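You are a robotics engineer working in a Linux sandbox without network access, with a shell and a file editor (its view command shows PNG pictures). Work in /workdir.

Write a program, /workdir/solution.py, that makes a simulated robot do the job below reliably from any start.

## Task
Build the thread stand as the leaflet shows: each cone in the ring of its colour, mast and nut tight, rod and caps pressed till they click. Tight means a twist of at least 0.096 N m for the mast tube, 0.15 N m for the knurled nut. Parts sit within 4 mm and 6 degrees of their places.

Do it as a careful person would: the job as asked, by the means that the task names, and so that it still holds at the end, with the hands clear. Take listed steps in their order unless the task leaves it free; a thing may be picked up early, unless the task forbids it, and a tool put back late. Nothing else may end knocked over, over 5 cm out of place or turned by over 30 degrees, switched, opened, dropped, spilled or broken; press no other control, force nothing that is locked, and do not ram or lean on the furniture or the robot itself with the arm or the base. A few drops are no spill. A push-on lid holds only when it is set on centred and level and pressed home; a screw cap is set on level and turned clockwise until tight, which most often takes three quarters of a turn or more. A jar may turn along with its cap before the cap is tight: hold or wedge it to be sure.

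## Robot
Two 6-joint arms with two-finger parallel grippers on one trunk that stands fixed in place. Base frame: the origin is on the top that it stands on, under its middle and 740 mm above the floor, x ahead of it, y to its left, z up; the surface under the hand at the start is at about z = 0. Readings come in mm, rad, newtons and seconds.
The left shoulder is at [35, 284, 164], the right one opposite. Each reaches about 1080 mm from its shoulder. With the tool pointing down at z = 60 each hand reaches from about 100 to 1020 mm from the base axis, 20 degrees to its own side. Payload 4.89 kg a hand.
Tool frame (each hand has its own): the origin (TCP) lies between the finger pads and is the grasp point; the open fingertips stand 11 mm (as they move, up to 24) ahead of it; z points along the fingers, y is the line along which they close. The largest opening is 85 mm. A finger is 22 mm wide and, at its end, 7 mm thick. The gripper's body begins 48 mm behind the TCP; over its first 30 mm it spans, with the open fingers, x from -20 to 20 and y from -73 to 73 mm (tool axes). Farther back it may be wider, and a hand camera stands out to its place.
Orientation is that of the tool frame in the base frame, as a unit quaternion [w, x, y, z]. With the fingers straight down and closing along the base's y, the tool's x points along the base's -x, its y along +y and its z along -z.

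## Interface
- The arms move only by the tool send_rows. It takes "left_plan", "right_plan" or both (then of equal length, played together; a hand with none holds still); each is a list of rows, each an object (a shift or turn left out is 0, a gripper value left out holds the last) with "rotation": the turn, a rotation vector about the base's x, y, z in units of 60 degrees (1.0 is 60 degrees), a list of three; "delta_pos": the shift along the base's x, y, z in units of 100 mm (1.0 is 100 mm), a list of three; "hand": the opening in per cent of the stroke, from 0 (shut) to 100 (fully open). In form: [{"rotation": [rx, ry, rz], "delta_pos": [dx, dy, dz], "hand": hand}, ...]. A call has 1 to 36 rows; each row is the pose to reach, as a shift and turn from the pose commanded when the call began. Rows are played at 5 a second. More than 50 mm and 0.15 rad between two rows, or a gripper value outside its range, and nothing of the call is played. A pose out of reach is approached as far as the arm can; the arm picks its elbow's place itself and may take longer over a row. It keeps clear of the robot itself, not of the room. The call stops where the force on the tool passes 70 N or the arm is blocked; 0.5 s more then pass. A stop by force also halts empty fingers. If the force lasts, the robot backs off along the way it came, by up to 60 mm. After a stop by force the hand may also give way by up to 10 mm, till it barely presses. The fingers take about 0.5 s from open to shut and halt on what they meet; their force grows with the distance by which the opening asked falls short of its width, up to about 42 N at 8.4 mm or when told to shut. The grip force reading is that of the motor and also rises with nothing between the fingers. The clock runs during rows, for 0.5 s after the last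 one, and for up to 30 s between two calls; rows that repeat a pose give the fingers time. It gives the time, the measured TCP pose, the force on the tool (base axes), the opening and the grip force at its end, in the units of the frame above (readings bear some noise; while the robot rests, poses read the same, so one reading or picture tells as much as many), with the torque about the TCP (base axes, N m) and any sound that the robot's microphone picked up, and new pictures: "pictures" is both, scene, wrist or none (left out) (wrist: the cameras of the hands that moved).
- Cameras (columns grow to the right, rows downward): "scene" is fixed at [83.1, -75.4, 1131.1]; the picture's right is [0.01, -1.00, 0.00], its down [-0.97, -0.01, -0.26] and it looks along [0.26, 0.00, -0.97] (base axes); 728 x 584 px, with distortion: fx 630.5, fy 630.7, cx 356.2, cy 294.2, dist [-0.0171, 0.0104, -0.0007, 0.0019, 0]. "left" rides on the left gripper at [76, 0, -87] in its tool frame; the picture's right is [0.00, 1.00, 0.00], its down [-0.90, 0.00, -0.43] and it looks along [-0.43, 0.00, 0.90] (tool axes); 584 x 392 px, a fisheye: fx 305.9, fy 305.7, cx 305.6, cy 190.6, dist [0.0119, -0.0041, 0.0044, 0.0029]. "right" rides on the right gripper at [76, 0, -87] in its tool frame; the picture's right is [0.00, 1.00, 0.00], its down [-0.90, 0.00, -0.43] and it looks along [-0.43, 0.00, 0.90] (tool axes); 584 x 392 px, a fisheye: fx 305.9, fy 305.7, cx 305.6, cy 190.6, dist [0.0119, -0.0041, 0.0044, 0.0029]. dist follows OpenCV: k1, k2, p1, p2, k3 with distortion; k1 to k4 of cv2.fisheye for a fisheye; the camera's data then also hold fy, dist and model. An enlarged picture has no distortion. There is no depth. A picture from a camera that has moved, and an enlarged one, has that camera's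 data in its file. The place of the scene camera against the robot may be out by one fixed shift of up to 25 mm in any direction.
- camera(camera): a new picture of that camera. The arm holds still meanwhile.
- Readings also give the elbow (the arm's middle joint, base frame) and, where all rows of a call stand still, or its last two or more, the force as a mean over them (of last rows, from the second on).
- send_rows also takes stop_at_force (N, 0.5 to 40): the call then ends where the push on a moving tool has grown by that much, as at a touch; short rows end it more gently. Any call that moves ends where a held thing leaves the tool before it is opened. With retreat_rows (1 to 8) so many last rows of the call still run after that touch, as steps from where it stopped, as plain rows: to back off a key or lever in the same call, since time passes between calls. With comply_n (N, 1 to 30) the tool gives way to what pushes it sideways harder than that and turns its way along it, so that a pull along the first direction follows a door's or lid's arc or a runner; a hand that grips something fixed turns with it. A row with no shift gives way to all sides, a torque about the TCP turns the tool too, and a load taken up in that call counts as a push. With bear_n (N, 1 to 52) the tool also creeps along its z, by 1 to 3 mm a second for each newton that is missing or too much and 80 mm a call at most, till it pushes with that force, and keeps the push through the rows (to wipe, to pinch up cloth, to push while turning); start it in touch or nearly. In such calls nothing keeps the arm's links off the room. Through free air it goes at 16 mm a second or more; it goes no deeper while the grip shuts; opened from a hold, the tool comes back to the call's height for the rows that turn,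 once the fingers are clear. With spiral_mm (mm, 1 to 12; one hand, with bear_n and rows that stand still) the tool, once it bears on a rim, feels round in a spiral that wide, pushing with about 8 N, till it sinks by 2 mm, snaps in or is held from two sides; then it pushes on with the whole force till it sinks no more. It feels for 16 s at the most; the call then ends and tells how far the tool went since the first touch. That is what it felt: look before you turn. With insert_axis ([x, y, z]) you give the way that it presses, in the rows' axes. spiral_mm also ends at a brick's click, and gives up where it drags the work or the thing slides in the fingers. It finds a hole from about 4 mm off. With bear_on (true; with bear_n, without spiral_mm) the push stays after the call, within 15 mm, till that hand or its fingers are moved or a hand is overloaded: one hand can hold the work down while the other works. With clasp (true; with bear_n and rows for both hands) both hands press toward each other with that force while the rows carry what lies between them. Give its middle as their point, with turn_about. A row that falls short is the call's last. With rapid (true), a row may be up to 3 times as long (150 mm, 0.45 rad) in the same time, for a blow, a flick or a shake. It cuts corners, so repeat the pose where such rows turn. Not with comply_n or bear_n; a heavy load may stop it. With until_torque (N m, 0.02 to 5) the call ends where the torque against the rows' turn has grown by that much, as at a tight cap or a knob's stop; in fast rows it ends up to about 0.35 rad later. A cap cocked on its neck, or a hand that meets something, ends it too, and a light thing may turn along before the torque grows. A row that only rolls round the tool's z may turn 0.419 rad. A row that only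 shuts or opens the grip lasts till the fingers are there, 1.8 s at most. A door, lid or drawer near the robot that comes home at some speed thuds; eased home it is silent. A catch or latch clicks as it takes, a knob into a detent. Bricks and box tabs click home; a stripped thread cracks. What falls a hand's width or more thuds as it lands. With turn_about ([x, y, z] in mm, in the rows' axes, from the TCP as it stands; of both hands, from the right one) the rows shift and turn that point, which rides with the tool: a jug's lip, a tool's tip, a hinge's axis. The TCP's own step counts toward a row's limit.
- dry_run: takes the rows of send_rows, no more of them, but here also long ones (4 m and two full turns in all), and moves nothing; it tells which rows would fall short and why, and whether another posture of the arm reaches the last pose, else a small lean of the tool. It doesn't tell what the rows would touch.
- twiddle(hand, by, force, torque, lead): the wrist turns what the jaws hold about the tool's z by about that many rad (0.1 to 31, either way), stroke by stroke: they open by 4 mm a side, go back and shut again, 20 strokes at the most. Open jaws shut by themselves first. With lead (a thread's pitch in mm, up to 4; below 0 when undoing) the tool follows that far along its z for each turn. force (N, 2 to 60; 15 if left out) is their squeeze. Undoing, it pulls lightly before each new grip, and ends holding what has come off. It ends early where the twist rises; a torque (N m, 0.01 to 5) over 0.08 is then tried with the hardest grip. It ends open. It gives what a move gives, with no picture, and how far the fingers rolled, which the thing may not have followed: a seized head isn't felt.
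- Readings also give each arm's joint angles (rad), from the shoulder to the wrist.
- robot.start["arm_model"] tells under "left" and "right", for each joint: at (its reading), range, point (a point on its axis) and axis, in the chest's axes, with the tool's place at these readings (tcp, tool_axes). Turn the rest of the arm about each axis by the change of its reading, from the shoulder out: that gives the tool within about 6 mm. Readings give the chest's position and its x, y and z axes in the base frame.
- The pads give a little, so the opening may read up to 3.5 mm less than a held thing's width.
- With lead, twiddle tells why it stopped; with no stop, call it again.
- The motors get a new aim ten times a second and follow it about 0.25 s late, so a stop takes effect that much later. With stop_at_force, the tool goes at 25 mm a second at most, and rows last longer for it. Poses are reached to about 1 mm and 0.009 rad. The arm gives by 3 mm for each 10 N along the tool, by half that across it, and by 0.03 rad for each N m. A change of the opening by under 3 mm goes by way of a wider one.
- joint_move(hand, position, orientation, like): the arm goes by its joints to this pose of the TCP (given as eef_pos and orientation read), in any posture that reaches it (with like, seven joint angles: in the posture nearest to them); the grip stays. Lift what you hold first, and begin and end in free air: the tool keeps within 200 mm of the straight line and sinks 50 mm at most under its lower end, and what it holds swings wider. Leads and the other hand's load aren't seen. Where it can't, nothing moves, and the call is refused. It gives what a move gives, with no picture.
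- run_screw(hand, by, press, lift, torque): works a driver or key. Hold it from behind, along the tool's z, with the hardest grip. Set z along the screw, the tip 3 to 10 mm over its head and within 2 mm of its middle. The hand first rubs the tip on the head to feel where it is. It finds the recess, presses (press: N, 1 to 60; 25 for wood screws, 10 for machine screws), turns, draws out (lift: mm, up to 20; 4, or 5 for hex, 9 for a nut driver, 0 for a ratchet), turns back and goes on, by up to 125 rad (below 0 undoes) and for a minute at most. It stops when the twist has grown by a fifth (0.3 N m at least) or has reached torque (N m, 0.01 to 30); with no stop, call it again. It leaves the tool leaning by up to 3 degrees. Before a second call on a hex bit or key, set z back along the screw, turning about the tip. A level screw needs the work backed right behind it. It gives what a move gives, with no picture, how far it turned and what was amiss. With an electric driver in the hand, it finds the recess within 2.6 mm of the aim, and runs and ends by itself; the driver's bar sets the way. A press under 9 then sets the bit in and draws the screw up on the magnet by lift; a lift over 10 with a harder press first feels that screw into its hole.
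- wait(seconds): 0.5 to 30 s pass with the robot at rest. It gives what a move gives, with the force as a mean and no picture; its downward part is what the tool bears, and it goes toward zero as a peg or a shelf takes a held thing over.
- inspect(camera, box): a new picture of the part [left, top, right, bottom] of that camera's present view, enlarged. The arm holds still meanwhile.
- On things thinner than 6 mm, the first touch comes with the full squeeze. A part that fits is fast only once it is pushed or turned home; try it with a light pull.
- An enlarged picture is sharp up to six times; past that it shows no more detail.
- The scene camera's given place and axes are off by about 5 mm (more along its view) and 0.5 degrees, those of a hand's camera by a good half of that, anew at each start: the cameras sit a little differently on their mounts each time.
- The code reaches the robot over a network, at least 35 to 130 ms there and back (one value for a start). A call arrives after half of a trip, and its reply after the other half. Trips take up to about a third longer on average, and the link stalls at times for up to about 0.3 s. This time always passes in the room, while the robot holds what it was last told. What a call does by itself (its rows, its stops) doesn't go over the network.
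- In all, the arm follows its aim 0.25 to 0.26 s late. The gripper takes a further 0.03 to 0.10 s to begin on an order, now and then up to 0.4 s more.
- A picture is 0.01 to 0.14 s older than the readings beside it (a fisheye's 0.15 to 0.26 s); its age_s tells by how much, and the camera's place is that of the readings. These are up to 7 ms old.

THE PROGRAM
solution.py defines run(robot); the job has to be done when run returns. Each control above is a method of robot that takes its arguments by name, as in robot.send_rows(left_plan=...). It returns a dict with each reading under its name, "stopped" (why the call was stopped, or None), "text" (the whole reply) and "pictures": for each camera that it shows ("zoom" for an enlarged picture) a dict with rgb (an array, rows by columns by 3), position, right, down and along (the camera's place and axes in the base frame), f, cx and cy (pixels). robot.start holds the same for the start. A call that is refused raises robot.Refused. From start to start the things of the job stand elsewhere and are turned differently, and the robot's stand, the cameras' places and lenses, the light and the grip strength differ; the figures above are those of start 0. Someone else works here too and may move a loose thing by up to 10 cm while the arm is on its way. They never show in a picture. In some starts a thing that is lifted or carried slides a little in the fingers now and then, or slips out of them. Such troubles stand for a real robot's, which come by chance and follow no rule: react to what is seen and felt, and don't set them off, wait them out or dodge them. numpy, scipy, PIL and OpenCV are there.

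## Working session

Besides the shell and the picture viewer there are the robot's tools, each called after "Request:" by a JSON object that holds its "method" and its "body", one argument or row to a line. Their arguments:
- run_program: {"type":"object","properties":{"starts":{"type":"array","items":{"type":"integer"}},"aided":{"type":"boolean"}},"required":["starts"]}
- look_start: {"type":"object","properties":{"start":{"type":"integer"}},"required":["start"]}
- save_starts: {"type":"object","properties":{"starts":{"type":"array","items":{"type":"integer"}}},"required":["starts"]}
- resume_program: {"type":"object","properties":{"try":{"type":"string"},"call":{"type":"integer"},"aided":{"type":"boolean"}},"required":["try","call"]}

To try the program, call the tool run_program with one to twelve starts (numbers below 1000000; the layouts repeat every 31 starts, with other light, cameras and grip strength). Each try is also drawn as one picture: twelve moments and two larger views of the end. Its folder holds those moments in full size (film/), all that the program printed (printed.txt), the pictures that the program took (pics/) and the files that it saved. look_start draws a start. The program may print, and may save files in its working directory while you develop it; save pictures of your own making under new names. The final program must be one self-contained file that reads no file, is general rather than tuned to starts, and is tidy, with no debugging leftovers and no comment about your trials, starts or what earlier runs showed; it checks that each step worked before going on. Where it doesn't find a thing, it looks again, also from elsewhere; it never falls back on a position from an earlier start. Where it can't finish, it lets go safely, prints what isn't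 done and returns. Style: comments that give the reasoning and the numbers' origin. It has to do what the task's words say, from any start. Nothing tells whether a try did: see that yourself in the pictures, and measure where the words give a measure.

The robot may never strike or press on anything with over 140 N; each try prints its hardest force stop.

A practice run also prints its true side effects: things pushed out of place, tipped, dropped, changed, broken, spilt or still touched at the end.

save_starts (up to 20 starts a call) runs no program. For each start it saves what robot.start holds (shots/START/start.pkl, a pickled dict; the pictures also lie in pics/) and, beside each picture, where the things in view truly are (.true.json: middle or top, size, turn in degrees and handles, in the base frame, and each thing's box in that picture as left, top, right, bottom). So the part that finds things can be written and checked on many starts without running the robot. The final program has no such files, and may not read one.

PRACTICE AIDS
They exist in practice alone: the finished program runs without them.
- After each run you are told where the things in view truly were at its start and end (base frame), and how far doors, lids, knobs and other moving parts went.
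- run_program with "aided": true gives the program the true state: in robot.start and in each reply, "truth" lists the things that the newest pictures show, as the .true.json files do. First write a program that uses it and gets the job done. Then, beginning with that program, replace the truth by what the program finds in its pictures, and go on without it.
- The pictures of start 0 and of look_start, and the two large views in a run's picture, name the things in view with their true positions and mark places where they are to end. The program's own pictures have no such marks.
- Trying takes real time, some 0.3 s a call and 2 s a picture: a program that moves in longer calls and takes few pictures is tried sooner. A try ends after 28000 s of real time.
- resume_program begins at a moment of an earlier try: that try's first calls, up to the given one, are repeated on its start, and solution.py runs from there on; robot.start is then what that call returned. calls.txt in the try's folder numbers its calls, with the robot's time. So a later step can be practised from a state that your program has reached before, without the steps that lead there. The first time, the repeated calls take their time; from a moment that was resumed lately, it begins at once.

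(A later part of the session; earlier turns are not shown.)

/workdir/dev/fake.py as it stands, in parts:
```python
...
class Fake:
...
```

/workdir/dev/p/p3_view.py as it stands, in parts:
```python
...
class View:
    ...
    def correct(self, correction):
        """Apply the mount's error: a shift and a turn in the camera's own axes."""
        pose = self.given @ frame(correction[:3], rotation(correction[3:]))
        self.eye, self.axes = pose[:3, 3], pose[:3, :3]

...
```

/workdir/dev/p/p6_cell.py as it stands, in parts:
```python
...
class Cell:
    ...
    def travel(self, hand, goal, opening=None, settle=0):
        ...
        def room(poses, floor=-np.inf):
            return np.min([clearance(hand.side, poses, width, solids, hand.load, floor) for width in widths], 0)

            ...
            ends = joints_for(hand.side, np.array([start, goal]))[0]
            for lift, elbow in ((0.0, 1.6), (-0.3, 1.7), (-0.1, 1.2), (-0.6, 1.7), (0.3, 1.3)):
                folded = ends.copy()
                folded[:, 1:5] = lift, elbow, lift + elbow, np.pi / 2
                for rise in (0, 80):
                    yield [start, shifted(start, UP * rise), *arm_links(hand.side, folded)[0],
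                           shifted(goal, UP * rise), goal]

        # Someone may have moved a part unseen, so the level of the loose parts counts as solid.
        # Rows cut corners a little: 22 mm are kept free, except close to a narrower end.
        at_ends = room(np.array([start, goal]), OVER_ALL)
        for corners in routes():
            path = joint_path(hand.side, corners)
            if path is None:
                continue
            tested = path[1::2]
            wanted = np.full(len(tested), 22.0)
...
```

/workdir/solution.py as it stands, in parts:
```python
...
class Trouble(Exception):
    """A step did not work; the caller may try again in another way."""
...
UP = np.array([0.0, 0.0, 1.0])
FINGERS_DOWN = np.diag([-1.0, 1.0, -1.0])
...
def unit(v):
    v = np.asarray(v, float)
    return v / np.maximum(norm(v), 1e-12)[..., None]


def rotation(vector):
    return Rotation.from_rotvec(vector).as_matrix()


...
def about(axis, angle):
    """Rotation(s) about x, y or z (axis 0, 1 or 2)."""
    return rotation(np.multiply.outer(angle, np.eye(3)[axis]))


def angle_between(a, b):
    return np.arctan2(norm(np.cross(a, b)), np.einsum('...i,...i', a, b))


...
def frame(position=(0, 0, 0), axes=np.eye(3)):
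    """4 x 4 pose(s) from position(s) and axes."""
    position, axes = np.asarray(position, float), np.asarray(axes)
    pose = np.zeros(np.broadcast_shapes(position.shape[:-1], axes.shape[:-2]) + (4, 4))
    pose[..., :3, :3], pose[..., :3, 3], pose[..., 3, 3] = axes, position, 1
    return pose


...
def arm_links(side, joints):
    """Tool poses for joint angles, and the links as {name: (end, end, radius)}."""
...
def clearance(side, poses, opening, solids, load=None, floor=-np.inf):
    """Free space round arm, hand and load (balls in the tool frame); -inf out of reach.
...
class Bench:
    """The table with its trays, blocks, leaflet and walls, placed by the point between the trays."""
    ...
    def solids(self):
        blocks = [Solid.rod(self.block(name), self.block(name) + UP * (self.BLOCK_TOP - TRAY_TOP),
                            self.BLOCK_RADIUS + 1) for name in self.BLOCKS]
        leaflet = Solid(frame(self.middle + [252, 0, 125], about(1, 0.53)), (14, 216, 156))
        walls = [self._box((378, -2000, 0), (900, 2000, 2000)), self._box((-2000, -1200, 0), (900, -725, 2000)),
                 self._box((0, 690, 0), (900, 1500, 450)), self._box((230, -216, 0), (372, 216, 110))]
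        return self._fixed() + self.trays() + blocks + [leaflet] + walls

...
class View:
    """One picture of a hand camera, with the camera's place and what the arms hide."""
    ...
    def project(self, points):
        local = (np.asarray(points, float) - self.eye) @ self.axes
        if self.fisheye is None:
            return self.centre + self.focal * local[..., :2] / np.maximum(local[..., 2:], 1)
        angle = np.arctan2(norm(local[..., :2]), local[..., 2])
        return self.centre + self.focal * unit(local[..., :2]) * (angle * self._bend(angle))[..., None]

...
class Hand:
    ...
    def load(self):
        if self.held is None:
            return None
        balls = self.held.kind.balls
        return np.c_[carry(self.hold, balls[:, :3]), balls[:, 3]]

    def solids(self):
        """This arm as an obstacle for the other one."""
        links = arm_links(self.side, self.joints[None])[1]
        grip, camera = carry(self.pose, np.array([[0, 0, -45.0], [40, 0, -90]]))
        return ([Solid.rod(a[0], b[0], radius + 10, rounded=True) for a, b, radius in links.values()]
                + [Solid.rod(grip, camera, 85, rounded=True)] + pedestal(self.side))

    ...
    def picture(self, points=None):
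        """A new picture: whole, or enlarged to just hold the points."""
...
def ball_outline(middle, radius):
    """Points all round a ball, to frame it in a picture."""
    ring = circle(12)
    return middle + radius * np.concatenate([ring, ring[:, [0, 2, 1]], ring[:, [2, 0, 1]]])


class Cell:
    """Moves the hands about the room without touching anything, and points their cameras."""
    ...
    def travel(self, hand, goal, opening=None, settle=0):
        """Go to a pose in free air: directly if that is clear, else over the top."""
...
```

View /workdir/runs/015_start18/film.png

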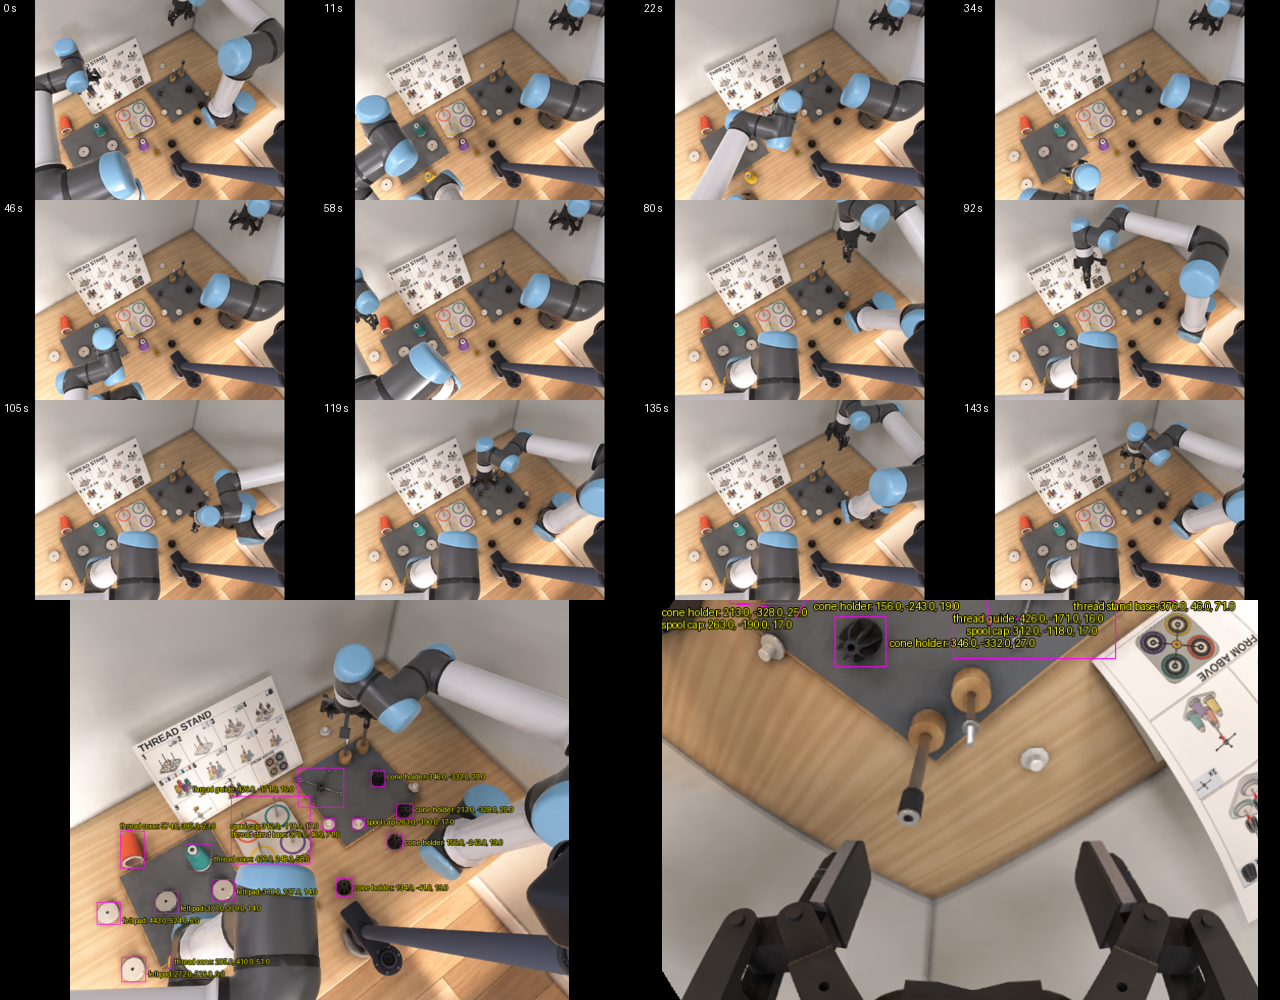

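```bash
cd /workdir; cat > dev/x7.py <<'E'
import sys,pickle,time
def run(robot):
    sys.stdout=open('out.txt','w',buffering=1)
    c=Cell(robot); L,R=c.hands; c.bench=Bench((367,-70)); data=[]
    def goq(h,q): c.travel(h,arm_links(h.side,np.array([q]))[0][0],settle=2)
    def cam(h,eye,t):
        s=unit(np.subtract(t,eye)); ax=about(2,np.arctan2(s[1],s[0]))@about(1,0.2-angle_between(s,-UP))@FINGERS_DOWN
        c.travel(h,frame(eye-ax@h.mount[:3,3],ax),settle=2)
    goq(L,[-0.3,0,1.57,1.57,1.57,0])
    cam(R,np.array([250,-20,170.]),[60,300,150])
    for q in ([-0.42,0,1.57,1.57,1.57,0],[-0.42,0.6,0.9,1.57,1.57,0],[-0.42,-0.6,2.3,1.57,1.57,0]):
        goq(L,q); v=R.picture(ball_outline(np.array([100,330,150.]),150)); data.append((v.__dict__,L.joints))
    v=R.picture(); data.append((v.__dict__,L.joints))
    goq(L,[0.9,-0.3,1.4,1.57,1.57,0]); v=R.picture(ball_outline(np.array([0,370,150.]),170)); data.append((v.__dict__,L.joints))
    goq(L,[-0.1,0,1.9,1.9,1.57,0]); cam(R,np.array([400,-200,450.]),[250,400,450]); v=R.picture(ball_outline(np.array([250,350,450.]),330)); data.append((v.__dict__,L.joints))
    pickle.dump(data,open('data.pkl','wb'))
E
cat dev/p/p[0-6]*.py dev/x7.py > solution.py; cat > /tmp/d2.py <<'E'
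import sys,os,time; sys.path[:0]=['/workdir','/workdir/dev']; os.chdir('/tmp')
import solution as S; from fake import Fake
S.run(Fake(S,0))
E
python3 /tmp/d2.py
```

```text
Traceback (most recent call last):
  File "/tmp/d2.py", line 3, in <module>
    S.run(Fake(S,0))
    ~~~~~^^^^^^^^^^^
  File "/workdir/solution.py", line 750, in run
    cam(R,np.array([250,-20,170.]),[60,300,150])
    ~~~^^^^^^^^^^^^^^^^^^^^^^^^^^^^^^^^^^^^^^^^^
  File "/workdir/solution.py", line 748, in cam
    c.travel(h,frame(eye-ax@h.mount[:3,3],ax),settle=2)
    ~~~~~~~~^^^^^^^^^^^^^^^^^^^^^^^^^^^^^^^^^^^^^^^^^^^
  File "/workdir/solution.py", line 667, in travel
    raise Trouble(f'no free way for the {hand.name} hand')
solution.Trouble: no free way for the right hand
```

```bash
cd /workdir; python3 - <<'E'
s=open('dev/x7.py').read()
s=s.replace("""        c.travel(h,frame(eye-ax@h.mount[:3,3],ax),settle=2)
""","""        for a in (0,.5,-.5,1,-1,1.6,-1.6,2.2,-2.2,2.8,-2.8):
            A=rotation(s*a)@ax; T=frame(eye-A@h.mount[:3,3],A)
            if clearance(h.side,T[None],85,c.solids()+h.other.solids(),None,130)[0]>15: return c.travel(h,T,settle=2)
        raise Trouble('x')
""").replace("[250,-20,170.]","[190,-40,185.]")
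open('dev/x7.py','w').write(s)
E
cat dev/p/p[0-6]*.py dev/x7.py > solution.py;python3 /tmp/d2.py
```

```text
Traceback (most recent call last):
  File "/tmp/d2.py", line 3, in <module>
    S.run(Fake(S,0))
    ~~~~~^^^^^^^^^^^
  File "/workdir/solution.py", line 753, in run
    cam(R,np.array([190,-40,185.]),[60,300,150])
    ~~~^^^^^^^^^^^^^^^^^^^^^^^^^^^^^^^^^^^^^^^^^
  File "/workdir/solution.py", line 751, in cam
    raise Trouble('x')
solution.Trouble: x
```

```bash
cd /workdir; sed -i 's/\[190,-40,185.\]/[190,-40,230.]/; s/    c=Cell(robot); L,R/    JOINT_HIGH[3]=4.5; c=Cell(robot); L,R/' dev/x7.py; cat dev/p/p[0-6]*.py dev/x7.py > solution.py;python3 /tmp/d2.py && echo ok
```

```text
ok
```

Request:
{"method": "run_program", "body": {
  "starts": [0],
  "aided": true
}}

```text
start 0: the program crashed; ended at 10 s after 5 calls; force stops 1, the hardest at 70 N; side effects: none; picture: runs/016_start0/film.png
truly, at the start (base frame, mm): thread stand base middle [367.0, -70.0, 71.0], turned -90.0 degrees; felt pad middle [509.0, 397.0, 6.0], turned 0.0 degrees; cone holder middle [524.0, -491.0, 24.0], turned -10.0 degrees; thread cone middle [134.0, 179.0, 23.0], turned 58.0 degrees; felt pad middle [374.0, 84.0, 14.0], turned -16.0 degrees; cone holder middle [156.0, -302.0, 19.0], turned 66.0 degrees; thread cone middle [472.0, 142.0, 58.0], turned 77.0 degrees; felt pad middle [383.0, 423.0, 6.0], turned -98.0 degrees; cone holder middle [395.0, -410.0, 27.0], turned -31.0 degrees; thread cone middle [347.0, 234.0, 58.0], turned 60.0 degrees; felt pad middle [176.0, 349.0, 6.0], turned -121.0 degrees; cone holder middle [308.0, -303.0, 27.0], turned 83.0 degrees; thread cone middle [647.0, 213.0, 50.0], turned 88.0 degrees; thread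 guide middle [135.0, -163.0, 8.0], turned -74.0 degrees; spool cap middle [223.0, -51.0, 9.0], turned -23.0 degrees; spool cap middle [480.0, -572.0, 9.0], turned 60.0 degrees
truly, at the end (base frame, mm): thread stand base middle [367.0, -70.0, 71.0], turned -90.0 degrees; felt pad middle [509.0, 397.0, 6.0], turned 0.0 degrees; cone holder middle [524.0, -491.0, 24.0], turned -10.0 degrees; thread cone middle [134.0, 179.0, 23.0], turned 58.0 degrees; felt pad middle [374.0, 84.0, 14.0], turned -16.0 degrees; cone holder middle [156.0, -302.0, 19.0], turned 66.0 degrees; thread cone middle [472.0, 142.0, 58.0], turned 77.0 degrees; felt pad middle [383.0, 423.0, 6.0], turned -98.0 degrees; cone holder middle [395.0, -410.0, 27.0], turned -31.0 degrees; thread cone middle [347.0, 234.0, 58.0], turned 60.0 degrees; felt pad middle [176.0, 349.0, 6.0], turned -121.0 degrees; cone holder middle [308.0, -303.0, 27.0], turned 83.0 degrees; thread cone middle [647.0, 213.0, 50.0], turned 88.0 degrees; thread guide middle [135.0, -163.0, 8.0], turned -74.0 degrees; spool cap middle [223.0, -51.0, 9.0], turned -23.0 degrees; spool cap middle [480.0, -572.0, 9.0], turned 60.0 degrees
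Traceback (most recent call last):
  File "solution.py", line 755, in run
    goq(L,q); v=R.picture(ball_outline(np.array([100,330,150.]),150)); data.append((v.__dict__,L.joints))
    ~~~^^^^^
  File "solution.py", line 745, in goq
    def goq(h,q): c.travel(h,arm_links(h.side,np.array([q]))[0][0],settle=2)
                  ~~~~~~~~^^^^^^^^^^^^^^^^^^^^^^^^^^^^^^^^^^^^^^^^^^^^^^^^^^
  File "solution.py", line 670, in travel
    raise Trouble(f'the {hand.name} hand was stopped on its way ({stopped})')
<run_path>.Trouble: the left hand was stopped on its way (stopped in row 6 (left hand): the force on the tool passed its limit at 70 N (the readings are from after the stop); the commanded pose is now the measured one)
```

```bash
cd /workdir; cat > /tmp/d3.py <<'E'
import sys; sys.path[:0]=['/workdir','/workdir/dev']
import solution as S, numpy as np, pickle, cv2
d=pickle.load(open('runs/016_start0/data.pkl','rb')); ims=[]
for vd,q in d:
    v=S.View.__new__(S.View); v.__dict__.update(vd); im=v.rgb[...,::-1].copy()
    L=S.arm_links(1,np.array([q]))[1]
    for n,(a,b,r) in L.items():
        rng=np.random.default_rng(0); u=S.unit(rng.normal(size=(600,3)))*r
        P=np.r_[a+u,b+u]
        if ((P-v.eye)@v.axes[:,2]).min()<30: continue
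        cv2.polylines(im,[cv2.convexHull(v.project(P).astype(np.int32))],True,(0,255,0),1)
    o=np.zeros((584,584,3),np.uint8); o[:im.shape[0],:im.shape[1]]=im; ims.append(o)
cv2.imwrite('v/a.png',np.vstack([np.hstack(ims[:3]),np.hstack(ims[3:6])]))
E
python3 /tmp/d3.py
```

```text
Traceback (most recent call last):
  File "/tmp/d3.py", line 3, in <module>
    d=pickle.load(open('runs/016_start0/data.pkl','rb')); ims=[]
                  ~~~~^^^^^^^^^^^^^^^^^^^^^^^^^^^^^^^^^
FileNotFoundError: [Errno 2] No such file or directory: 'runs/016_start0/data.pkl'
```

View /workdir/v/a.png

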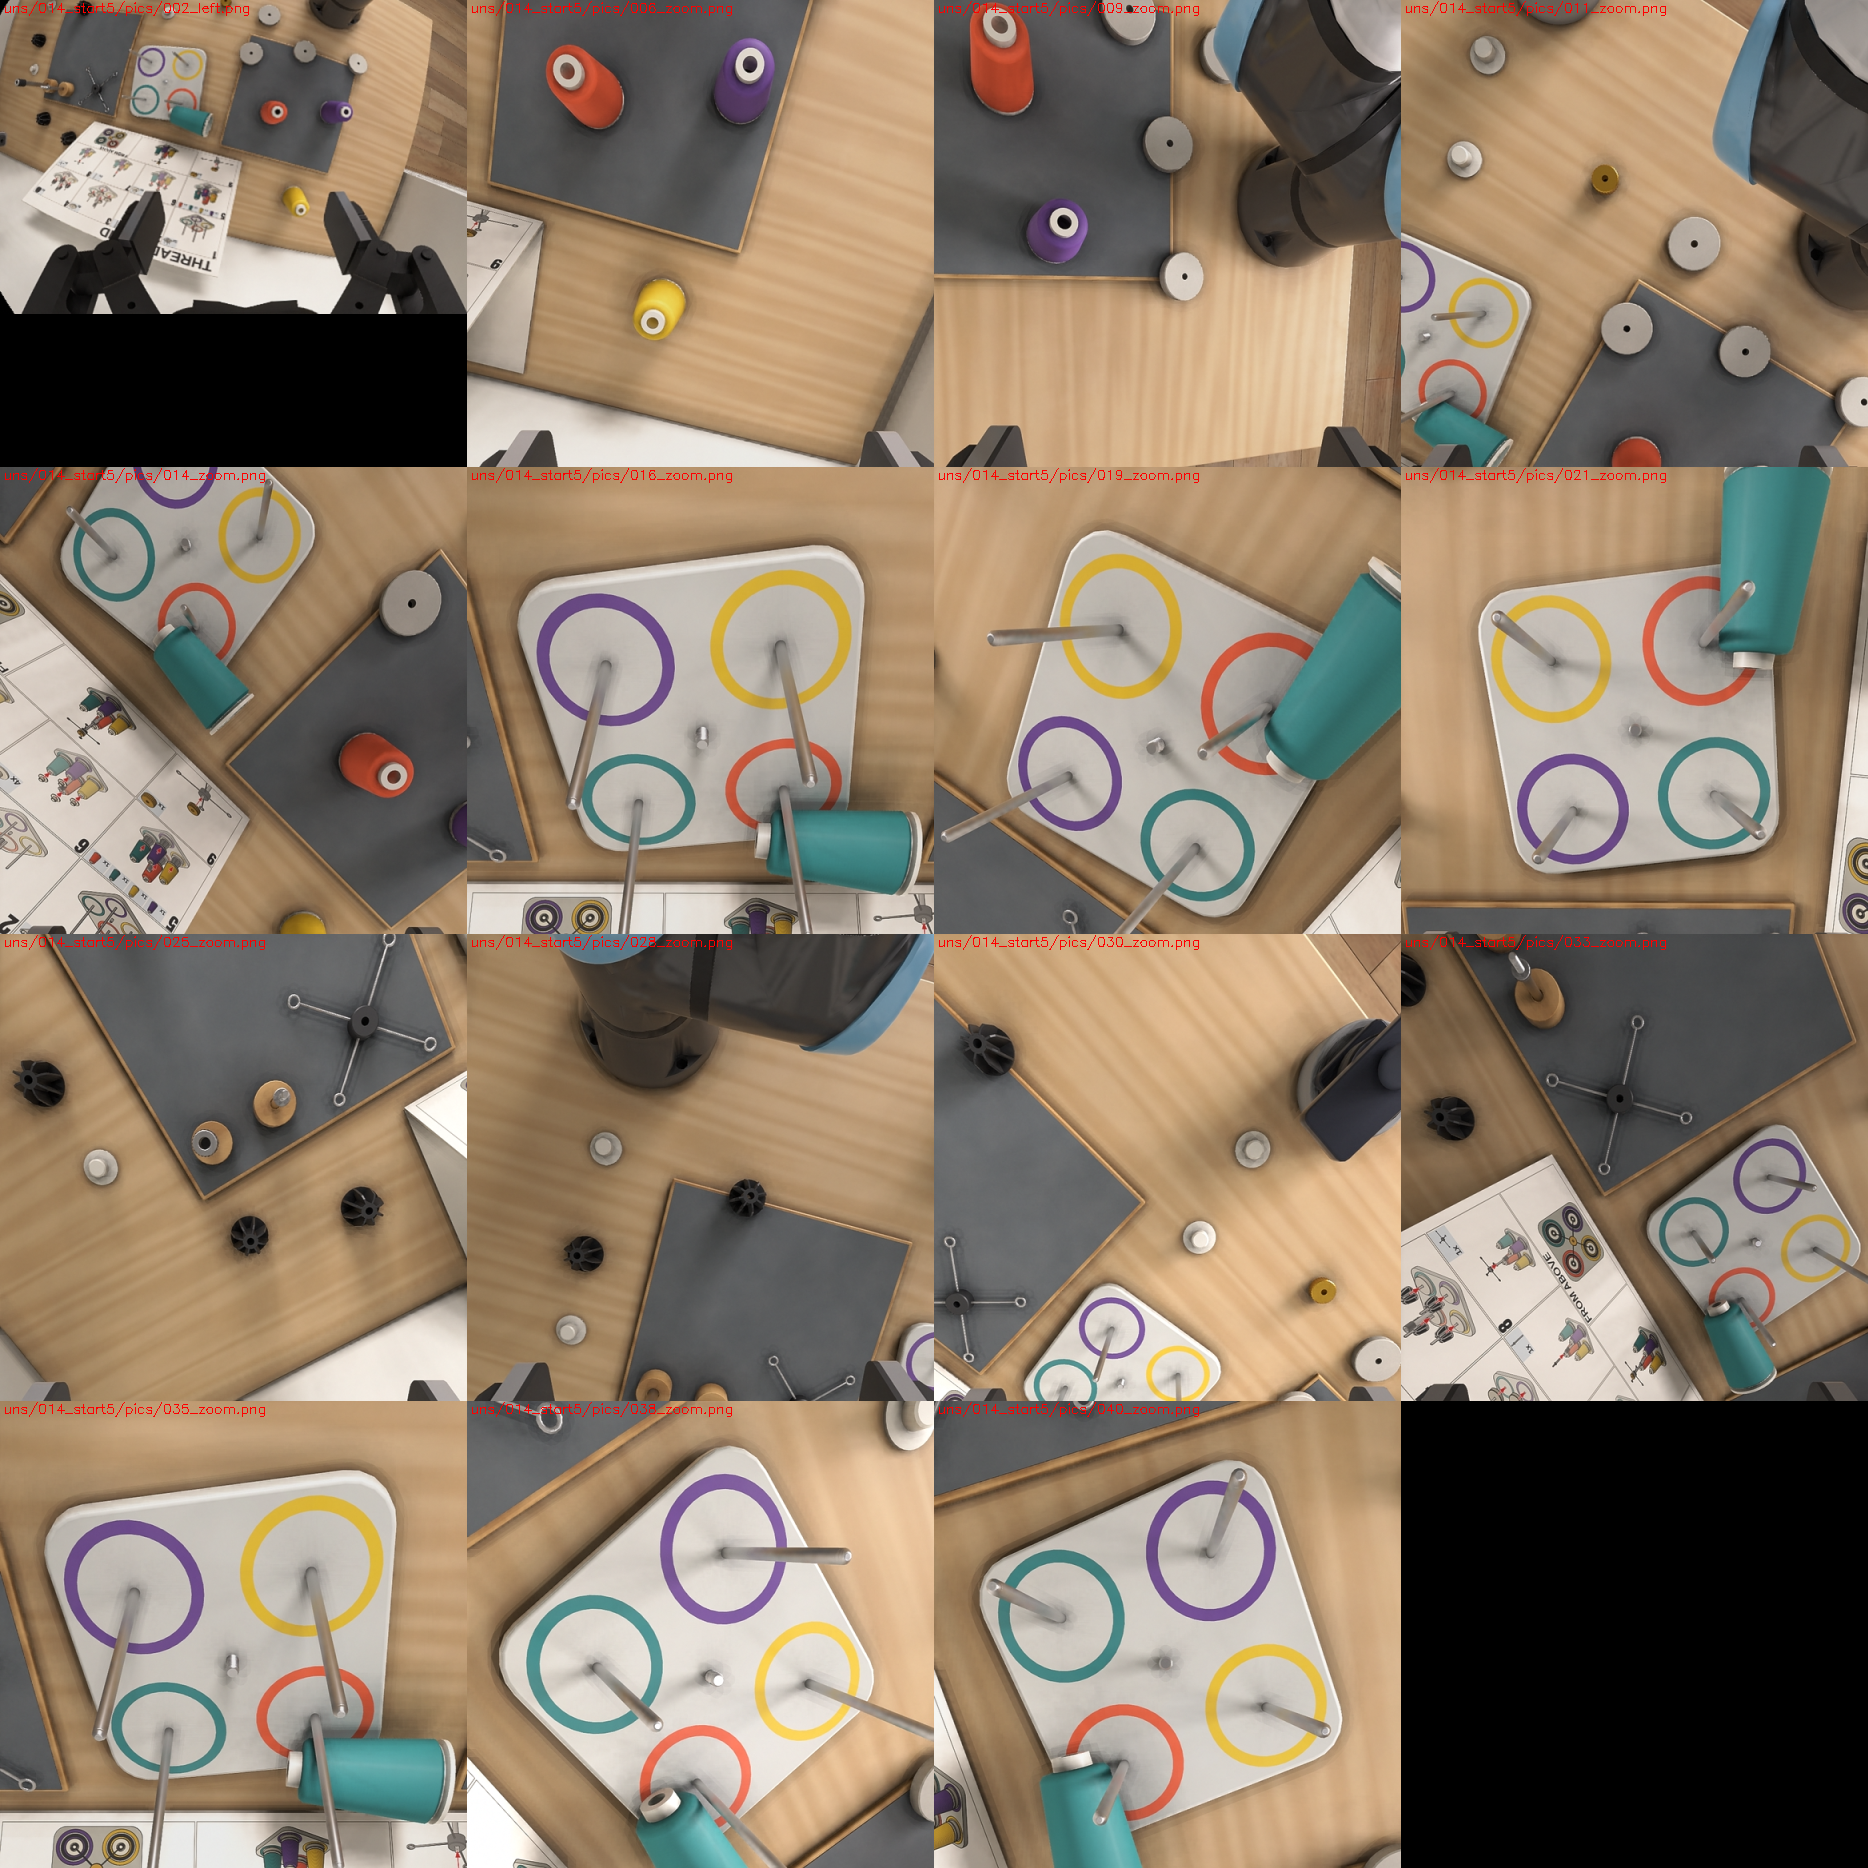

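```bash
cd /workdir; sed -i 's/\[-0.42,0.6,0.9,1.57,1.57,0\]/[-0.42,0.3,1.5,1.8,1.57,0]/' dev/x7.py; python3 - <<'E'
p='dev/p/p6_cell.py'; s=open(p).read()
s=s.replace("""        # Someone may have moved a part unseen""","""        if room(goal[None])[0] < 0:
            raise Trouble(f'no room for the {hand.name} hand at its goal')
        # Someone may have moved a part unseen""")
open(p,'w').write(s)
E
cat dev/p/p[0-6]*.py dev/x7.py > solution.py;python3 /tmp/d2.py && echo ok; rm v/a.png
```

```text
Traceback (most recent call last):
  File "/tmp/d2.py", line 3, in <module>
    S.run(Fake(S,0))
    ~~~~~^^^^^^^^^^^
  File "/workdir/solution.py", line 757, in run
    goq(L,q); v=R.picture(ball_outline(np.array([100,330,150.]),150)); data.append((v.__dict__,L.joints))
    ~~~^^^^^
  File "/workdir/solution.py", line 747, in goq
    def goq(h,q): c.travel(h,arm_links(h.side,np.array([q]))[0][0],settle=2)
                  ~~~~~~~~^^^^^^^^^^^^^^^^^^^^^^^^^^^^^^^^^^^^^^^^^^^^^^^^^^
  File "/workdir/solution.py", line 649, in travel
    raise Trouble(f'no room for the {hand.name} hand at its goal')
solution.Trouble: no room for the left hand at its goal
```

Request:
{"method": "run_program", "body": {
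  "starts": [0],
  "aided": true
}}

```text
start 0: the program crashed; ended at 9 s after 4 calls; force stops 0; side effects: none; picture: runs/017_start0/film.png
truly, at the start (base frame, mm): thread stand base middle [367.0, -70.0, 71.0], turned -90.0 degrees; felt pad middle [509.0, 397.0, 6.0], turned 0.0 degrees; cone holder middle [524.0, -491.0, 24.0], turned -10.0 degrees; thread cone middle [134.0, 179.0, 23.0], turned 58.0 degrees; felt pad middle [374.0, 84.0, 14.0], turned -16.0 degrees; cone holder middle [156.0, -302.0, 19.0], turned 66.0 degrees; thread cone middle [472.0, 142.0, 58.0], turned 77.0 degrees; felt pad middle [383.0, 423.0, 6.0], turned -98.0 degrees; cone holder middle [395.0, -410.0, 27.0], turned -31.0 degrees; thread cone middle [347.0, 234.0, 58.0], turned 60.0 degrees; felt pad middle [176.0, 349.0, 6.0], turned -121.0 degrees; cone holder middle [308.0, -303.0, 27.0], turned 83.0 degrees; thread cone middle [647.0, 213.0, 50.0], turned 88.0 degrees; thread guide middle [135.0, -163.0, 8.0], turned -74.0 degrees; spool cap middle [223.0, -51.0, 9.0], turned -23.0 degrees; spool cap middle [480.0, -572.0, 9.0], turned 60.0 degrees
truly, at the end (base frame, mm): thread stand base middle [367.0, -70.0, 71.0], turned -90.0 degrees; felt pad middle [509.0, 397.0, 6.0], turned 0.0 degrees; cone holder middle [524.0, -491.0, 24.0], turned -10.0 degrees; thread cone middle [134.0, 179.0, 23.0], turned 58.0 degrees; felt pad middle [374.0, 84.0, 14.0], turned -16.0 degrees; cone holder middle [156.0, -302.0, 19.0], turned 66.0 degrees; thread cone middle [472.0, 142.0, 58.0], turned 77.0 degrees; felt pad middle [383.0, 423.0, 6.0], turned -98.0 degrees; cone holder middle [395.0, -410.0, 27.0], turned -31.0 degrees; thread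 cone middle [347.0, 234.0, 58.0], turned 60.0 degrees; felt pad middle [176.0, 349.0, 6.0], turned -121.0 degrees; cone holder middle [308.0, -303.0, 27.0], turned 83.0 degrees; thread cone middle [647.0, 213.0, 50.0], turned 88.0 degrees; thread guide middle [135.0, -163.0, 8.0], turned -74.0 degrees; spool cap middle [223.0, -51.0, 9.0], turned -23.0 degrees; spool cap middle [480.0, -572.0, 9.0], turned 60.0 degrees
Traceback (most recent call last):
  File "solution.py", line 757, in run
    goq(L,q); v=R.picture(ball_outline(np.array([100,330,150.]),150)); data.append((v.__dict__,L.joints))
    ~~~^^^^^
  File "solution.py", line 747, in goq
    def goq(h,q): c.travel(h,arm_links(h.side,np.array([q]))[0][0],settle=2)
                  ~~~~~~~~^^^^^^^^^^^^^^^^^^^^^^^^^^^^^^^^^^^^^^^^^^^^^^^^^^
  File "solution.py", line 649, in travel
    raise Trouble(f'no room for the {hand.name} hand at its goal')
<run_path>.Trouble: no room for the left hand at its goal
```

```bash
cd /workdir; sed -i 's/016_/017_/' /tmp/d3.py; python3 /tmp/d3.py
```

```text
Traceback (most recent call last):
  File "/tmp/d3.py", line 3, in <module>
    d=pickle.load(open('runs/017_start0/data.pkl','rb')); ims=[]
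                  ~~~~^^^^^^^^^^^^^^^^^^^^^^^^^^^^^^^^^
FileNotFoundError: [Errno 2] No such file or directory: 'runs/017_start0/data.pkl'
```

View /workdir/v/a.png

```text
The path /workdir/v/a.png does not exist. Please provide a valid path.
```

```bash
cd /workdir; sed -i 's/\[-0.42,0.3,1.5,1.8,1.57,0\]/[-0.42,0.2,1.75,1.75,1.57,0]/' dev/x7.py; cat dev/p/p[0-6]*.py dev/x7.py > solution.py;python3 /tmp/d2.py && echo ok
```

```text
Traceback (most recent call last):
  File "/tmp/d2.py", line 3, in <module>
    S.run(Fake(S,0))
    ~~~~~^^^^^^^^^^^
  File "/workdir/solution.py", line 757, in run
    goq(L,q); v=R.picture(ball_outline(np.array([100,330,150.]),150)); data.append((v.__dict__,L.joints))
    ~~~^^^^^
  File "/workdir/solution.py", line 747, in goq
    def goq(h,q): c.travel(h,arm_links(h.side,np.array([q]))[0][0],settle=2)
                  ~~~~~~~~^^^^^^^^^^^^^^^^^^^^^^^^^^^^^^^^^^^^^^^^^^^^^^^^^^
  File "/workdir/solution.py", line 649, in travel
    raise Trouble(f'no room for the {hand.name} hand at its goal')
solution.Trouble: no room for the left hand at its goal
```

```bash
cd /workdir; sed -i 's/\[-0.42,/[-0.25,/g; s/\[190,-40,230.\]/[170,-40,230.]/' dev/x7.py; cat dev/p/p[0-6]*.py dev/x7.py > solution.py;python3 /tmp/d2.py && echo ok
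```

```text
ok
```

Request:
{"method": "run_program", "body": {
  "starts": [0],
  "aided": true
}}

```text
start 0: the program ran to its end; ended at 24 s after 14 calls; force stops 0; side effects: none; picture: runs/018_start0/film.png
truly, at the start (base frame, mm): thread stand base middle [367.0, -70.0, 71.0], turned -90.0 degrees; felt pad middle [509.0, 397.0, 6.0], turned 0.0 degrees; cone holder middle [524.0, -491.0, 24.0], turned -10.0 degrees; thread cone middle [134.0, 179.0, 23.0], turned 58.0 degrees; felt pad middle [374.0, 84.0, 14.0], turned -16.0 degrees; cone holder middle [156.0, -302.0, 19.0], turned 66.0 degrees; thread cone middle [472.0, 142.0, 58.0], turned 77.0 degrees; felt pad middle [383.0, 423.0, 6.0], turned -98.0 degrees; cone holder middle [395.0, -410.0, 27.0], turned -31.0 degrees; thread cone middle [347.0, 234.0, 58.0], turned 60.0 degrees; felt pad middle [176.0, 349.0, 6.0], turned -121.0 degrees; cone holder middle [308.0, -303.0, 27.0], turned 83.0 degrees; thread cone middle [647.0, 213.0, 50.0], turned 88.0 degrees; thread guide middle [135.0, -163.0, 8.0], turned -74.0 degrees; spool cap middle [223.0, -51.0, 9.0], turned -23.0 degrees; spool cap middle [480.0, -572.0, 9.0], turned 60.0 degrees
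truly, at the end (base frame, mm): thread stand base middle [367.0, -70.0, 71.0], turned -90.0 degrees; felt pad middle [509.0, 397.0, 6.0], turned 0.0 degrees; cone holder middle [524.0, -491.0, 24.0], turned -10.0 degrees; thread cone middle [134.0, 179.0, 23.0], turned 58.0 degrees; felt pad middle [374.0, 84.0, 14.0], turned -16.0 degrees; cone holder middle [156.0, -302.0, 19.0], turned 66.0 degrees; thread cone middle [472.0, 142.0, 58.0], turned 77.0 degrees; felt pad middle [383.0, 423.0, 6.0], turned -98.0 degrees; cone holder middle [395.0, -410.0, 27.0], turned -31.0 degrees; thread cone middle [347.0, 234.0, 58.0], turned 60.0 degrees; felt pad middle [176.0, 349.0, 6.0], turned -121.0 degrees; cone holder middle [308.0, -303.0, 27.0], turned 83.0 degrees; thread cone middle [647.0, 213.0, 50.0], turned 88.0 degrees; thread guide middle [135.0, -163.0, 8.0], turned -74.0 degrees; spool cap middle [223.0, -51.0, 9.0], turned -23.0 degrees; spool cap middle [480.0, -572.0, 9.0], turned 60.0 degrees
```

```bash
cd /workdir; sed -i 's/017_/018_/' /tmp/d3.py; python3 /tmp/d3.py
```

```text
(no output)
```

View /workdir/v/a.png

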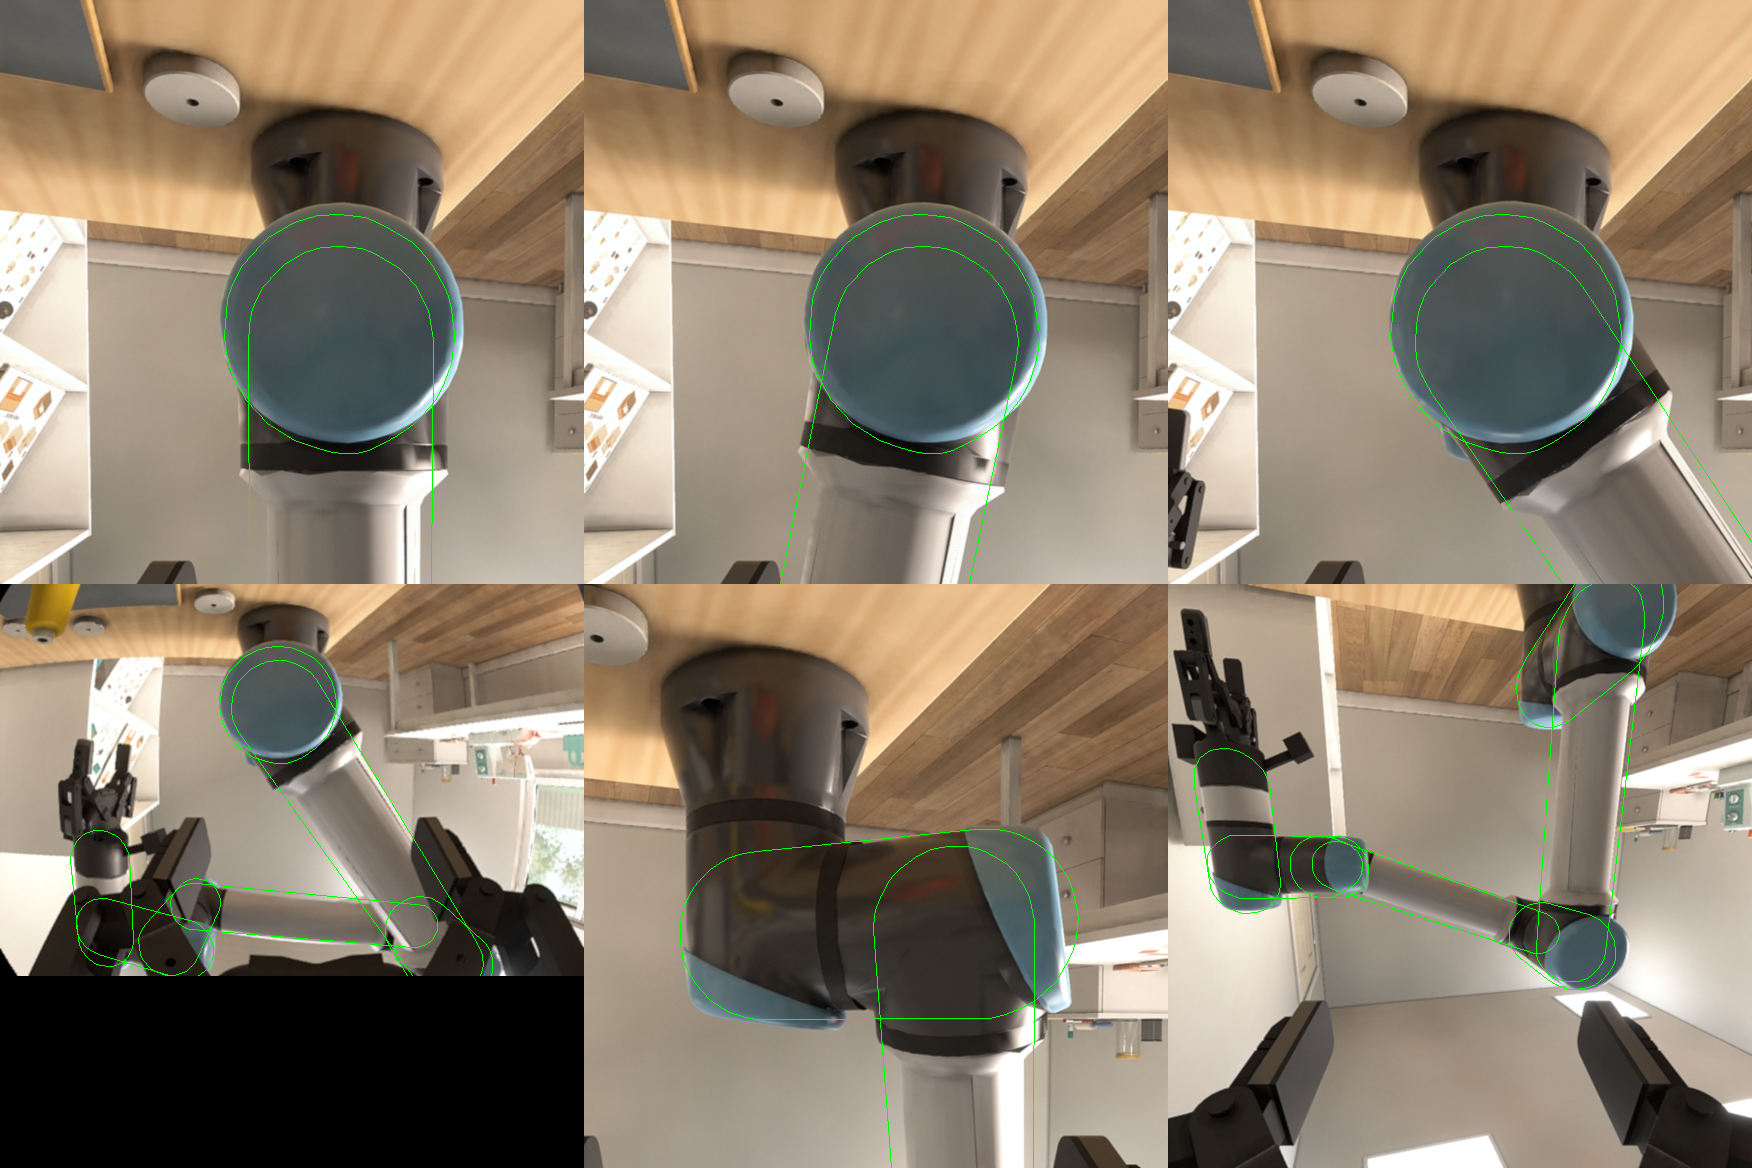

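```bash
cd /workdir; cat > dev/ds.py <<'E'
# loader for the survey data set
import sys,glob,pickle,numpy as np,cv2,os
sys.path[:0]=['/workdir','/workdir/dev']
np.set_printoptions(precision=2,suppress=True,linewidth=170)
import types
def build(upto='p[0-8]'):
    S=types.ModuleType('S'); src=''.join(open(f).read() for f in sorted(glob.glob(f'/workdir/dev/p/{upto}*.py')))
    open('/tmp/S.py','w').write(src); exec(compile(src,'/tmp/S.py','exec'),S.__dict__); return S
STARTS=[31,4,7,8,10,11,13,15,18,24,27]
def load(S,st,cal=True):
    d=f'/workdir/runs/015_start{st}'; data,truth,b=pickle.load(open(d+'/data.pkl','rb'))
    fs=[f for f in sorted(glob.glob(d+'/pics/*.png')) if '/000_' not in f]; out=[]
    C=pickle.load(open(d+'/cal.pkl','rb')) if cal and os.path.exists(d+'/cal.pkl') else None
    for f,(h,tag,vd,tr) in zip(fs,data):
        v=S.View.__new__(S.View); v.__dict__.update(vd); v.rgb=cv2.imread(f)[...,::-1].copy(); v.hand=h; v.truth=tr; v.file=f
        v.tag,v.t=(tag,None) if isinstance(tag,str) else tag
        if C: v.correct(C[h])
        out.append(v)
    return out,truth,b
def mont(ims,out,cols,size=292):
    o=[]
    for im in ims:
        k=size/max(im.shape[:2]); im=cv2.resize(im,None,fx=k,fy=k,interpolation=cv2.INTER_AREA); t=np.zeros((size,size,3),np.uint8); t[:im.shape[0],:im.shape[1]]=im[:size,:size]; o.append(t)
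    while len(o)%cols: o.append(o[0]*0)
    cv2.imwrite(out,np.vstack([np.hstack(o[i:i+cols]) for i in range(0,len(o),cols)])[...,::-1])
E
python3 - <<'E'
import sys; sys.path.insert(0,'/workdir/dev')
from ds import *
S=build(); ims=[]
for st in (13,11,15,10):
    V,t,b=load(S,st); seen=set()
    ims.append(V[0].rgb)
    for v in V:
        if v.tag=='slant' and v.t['name'] not in seen: seen.add(v.t['name']); ims.append(v.rgb)
    ims+=[v.rgb for v in V if v.tag=='survey']
mont(ims,'/workdir/v/a.png',8,230)
E
```

```text
(no output)
```

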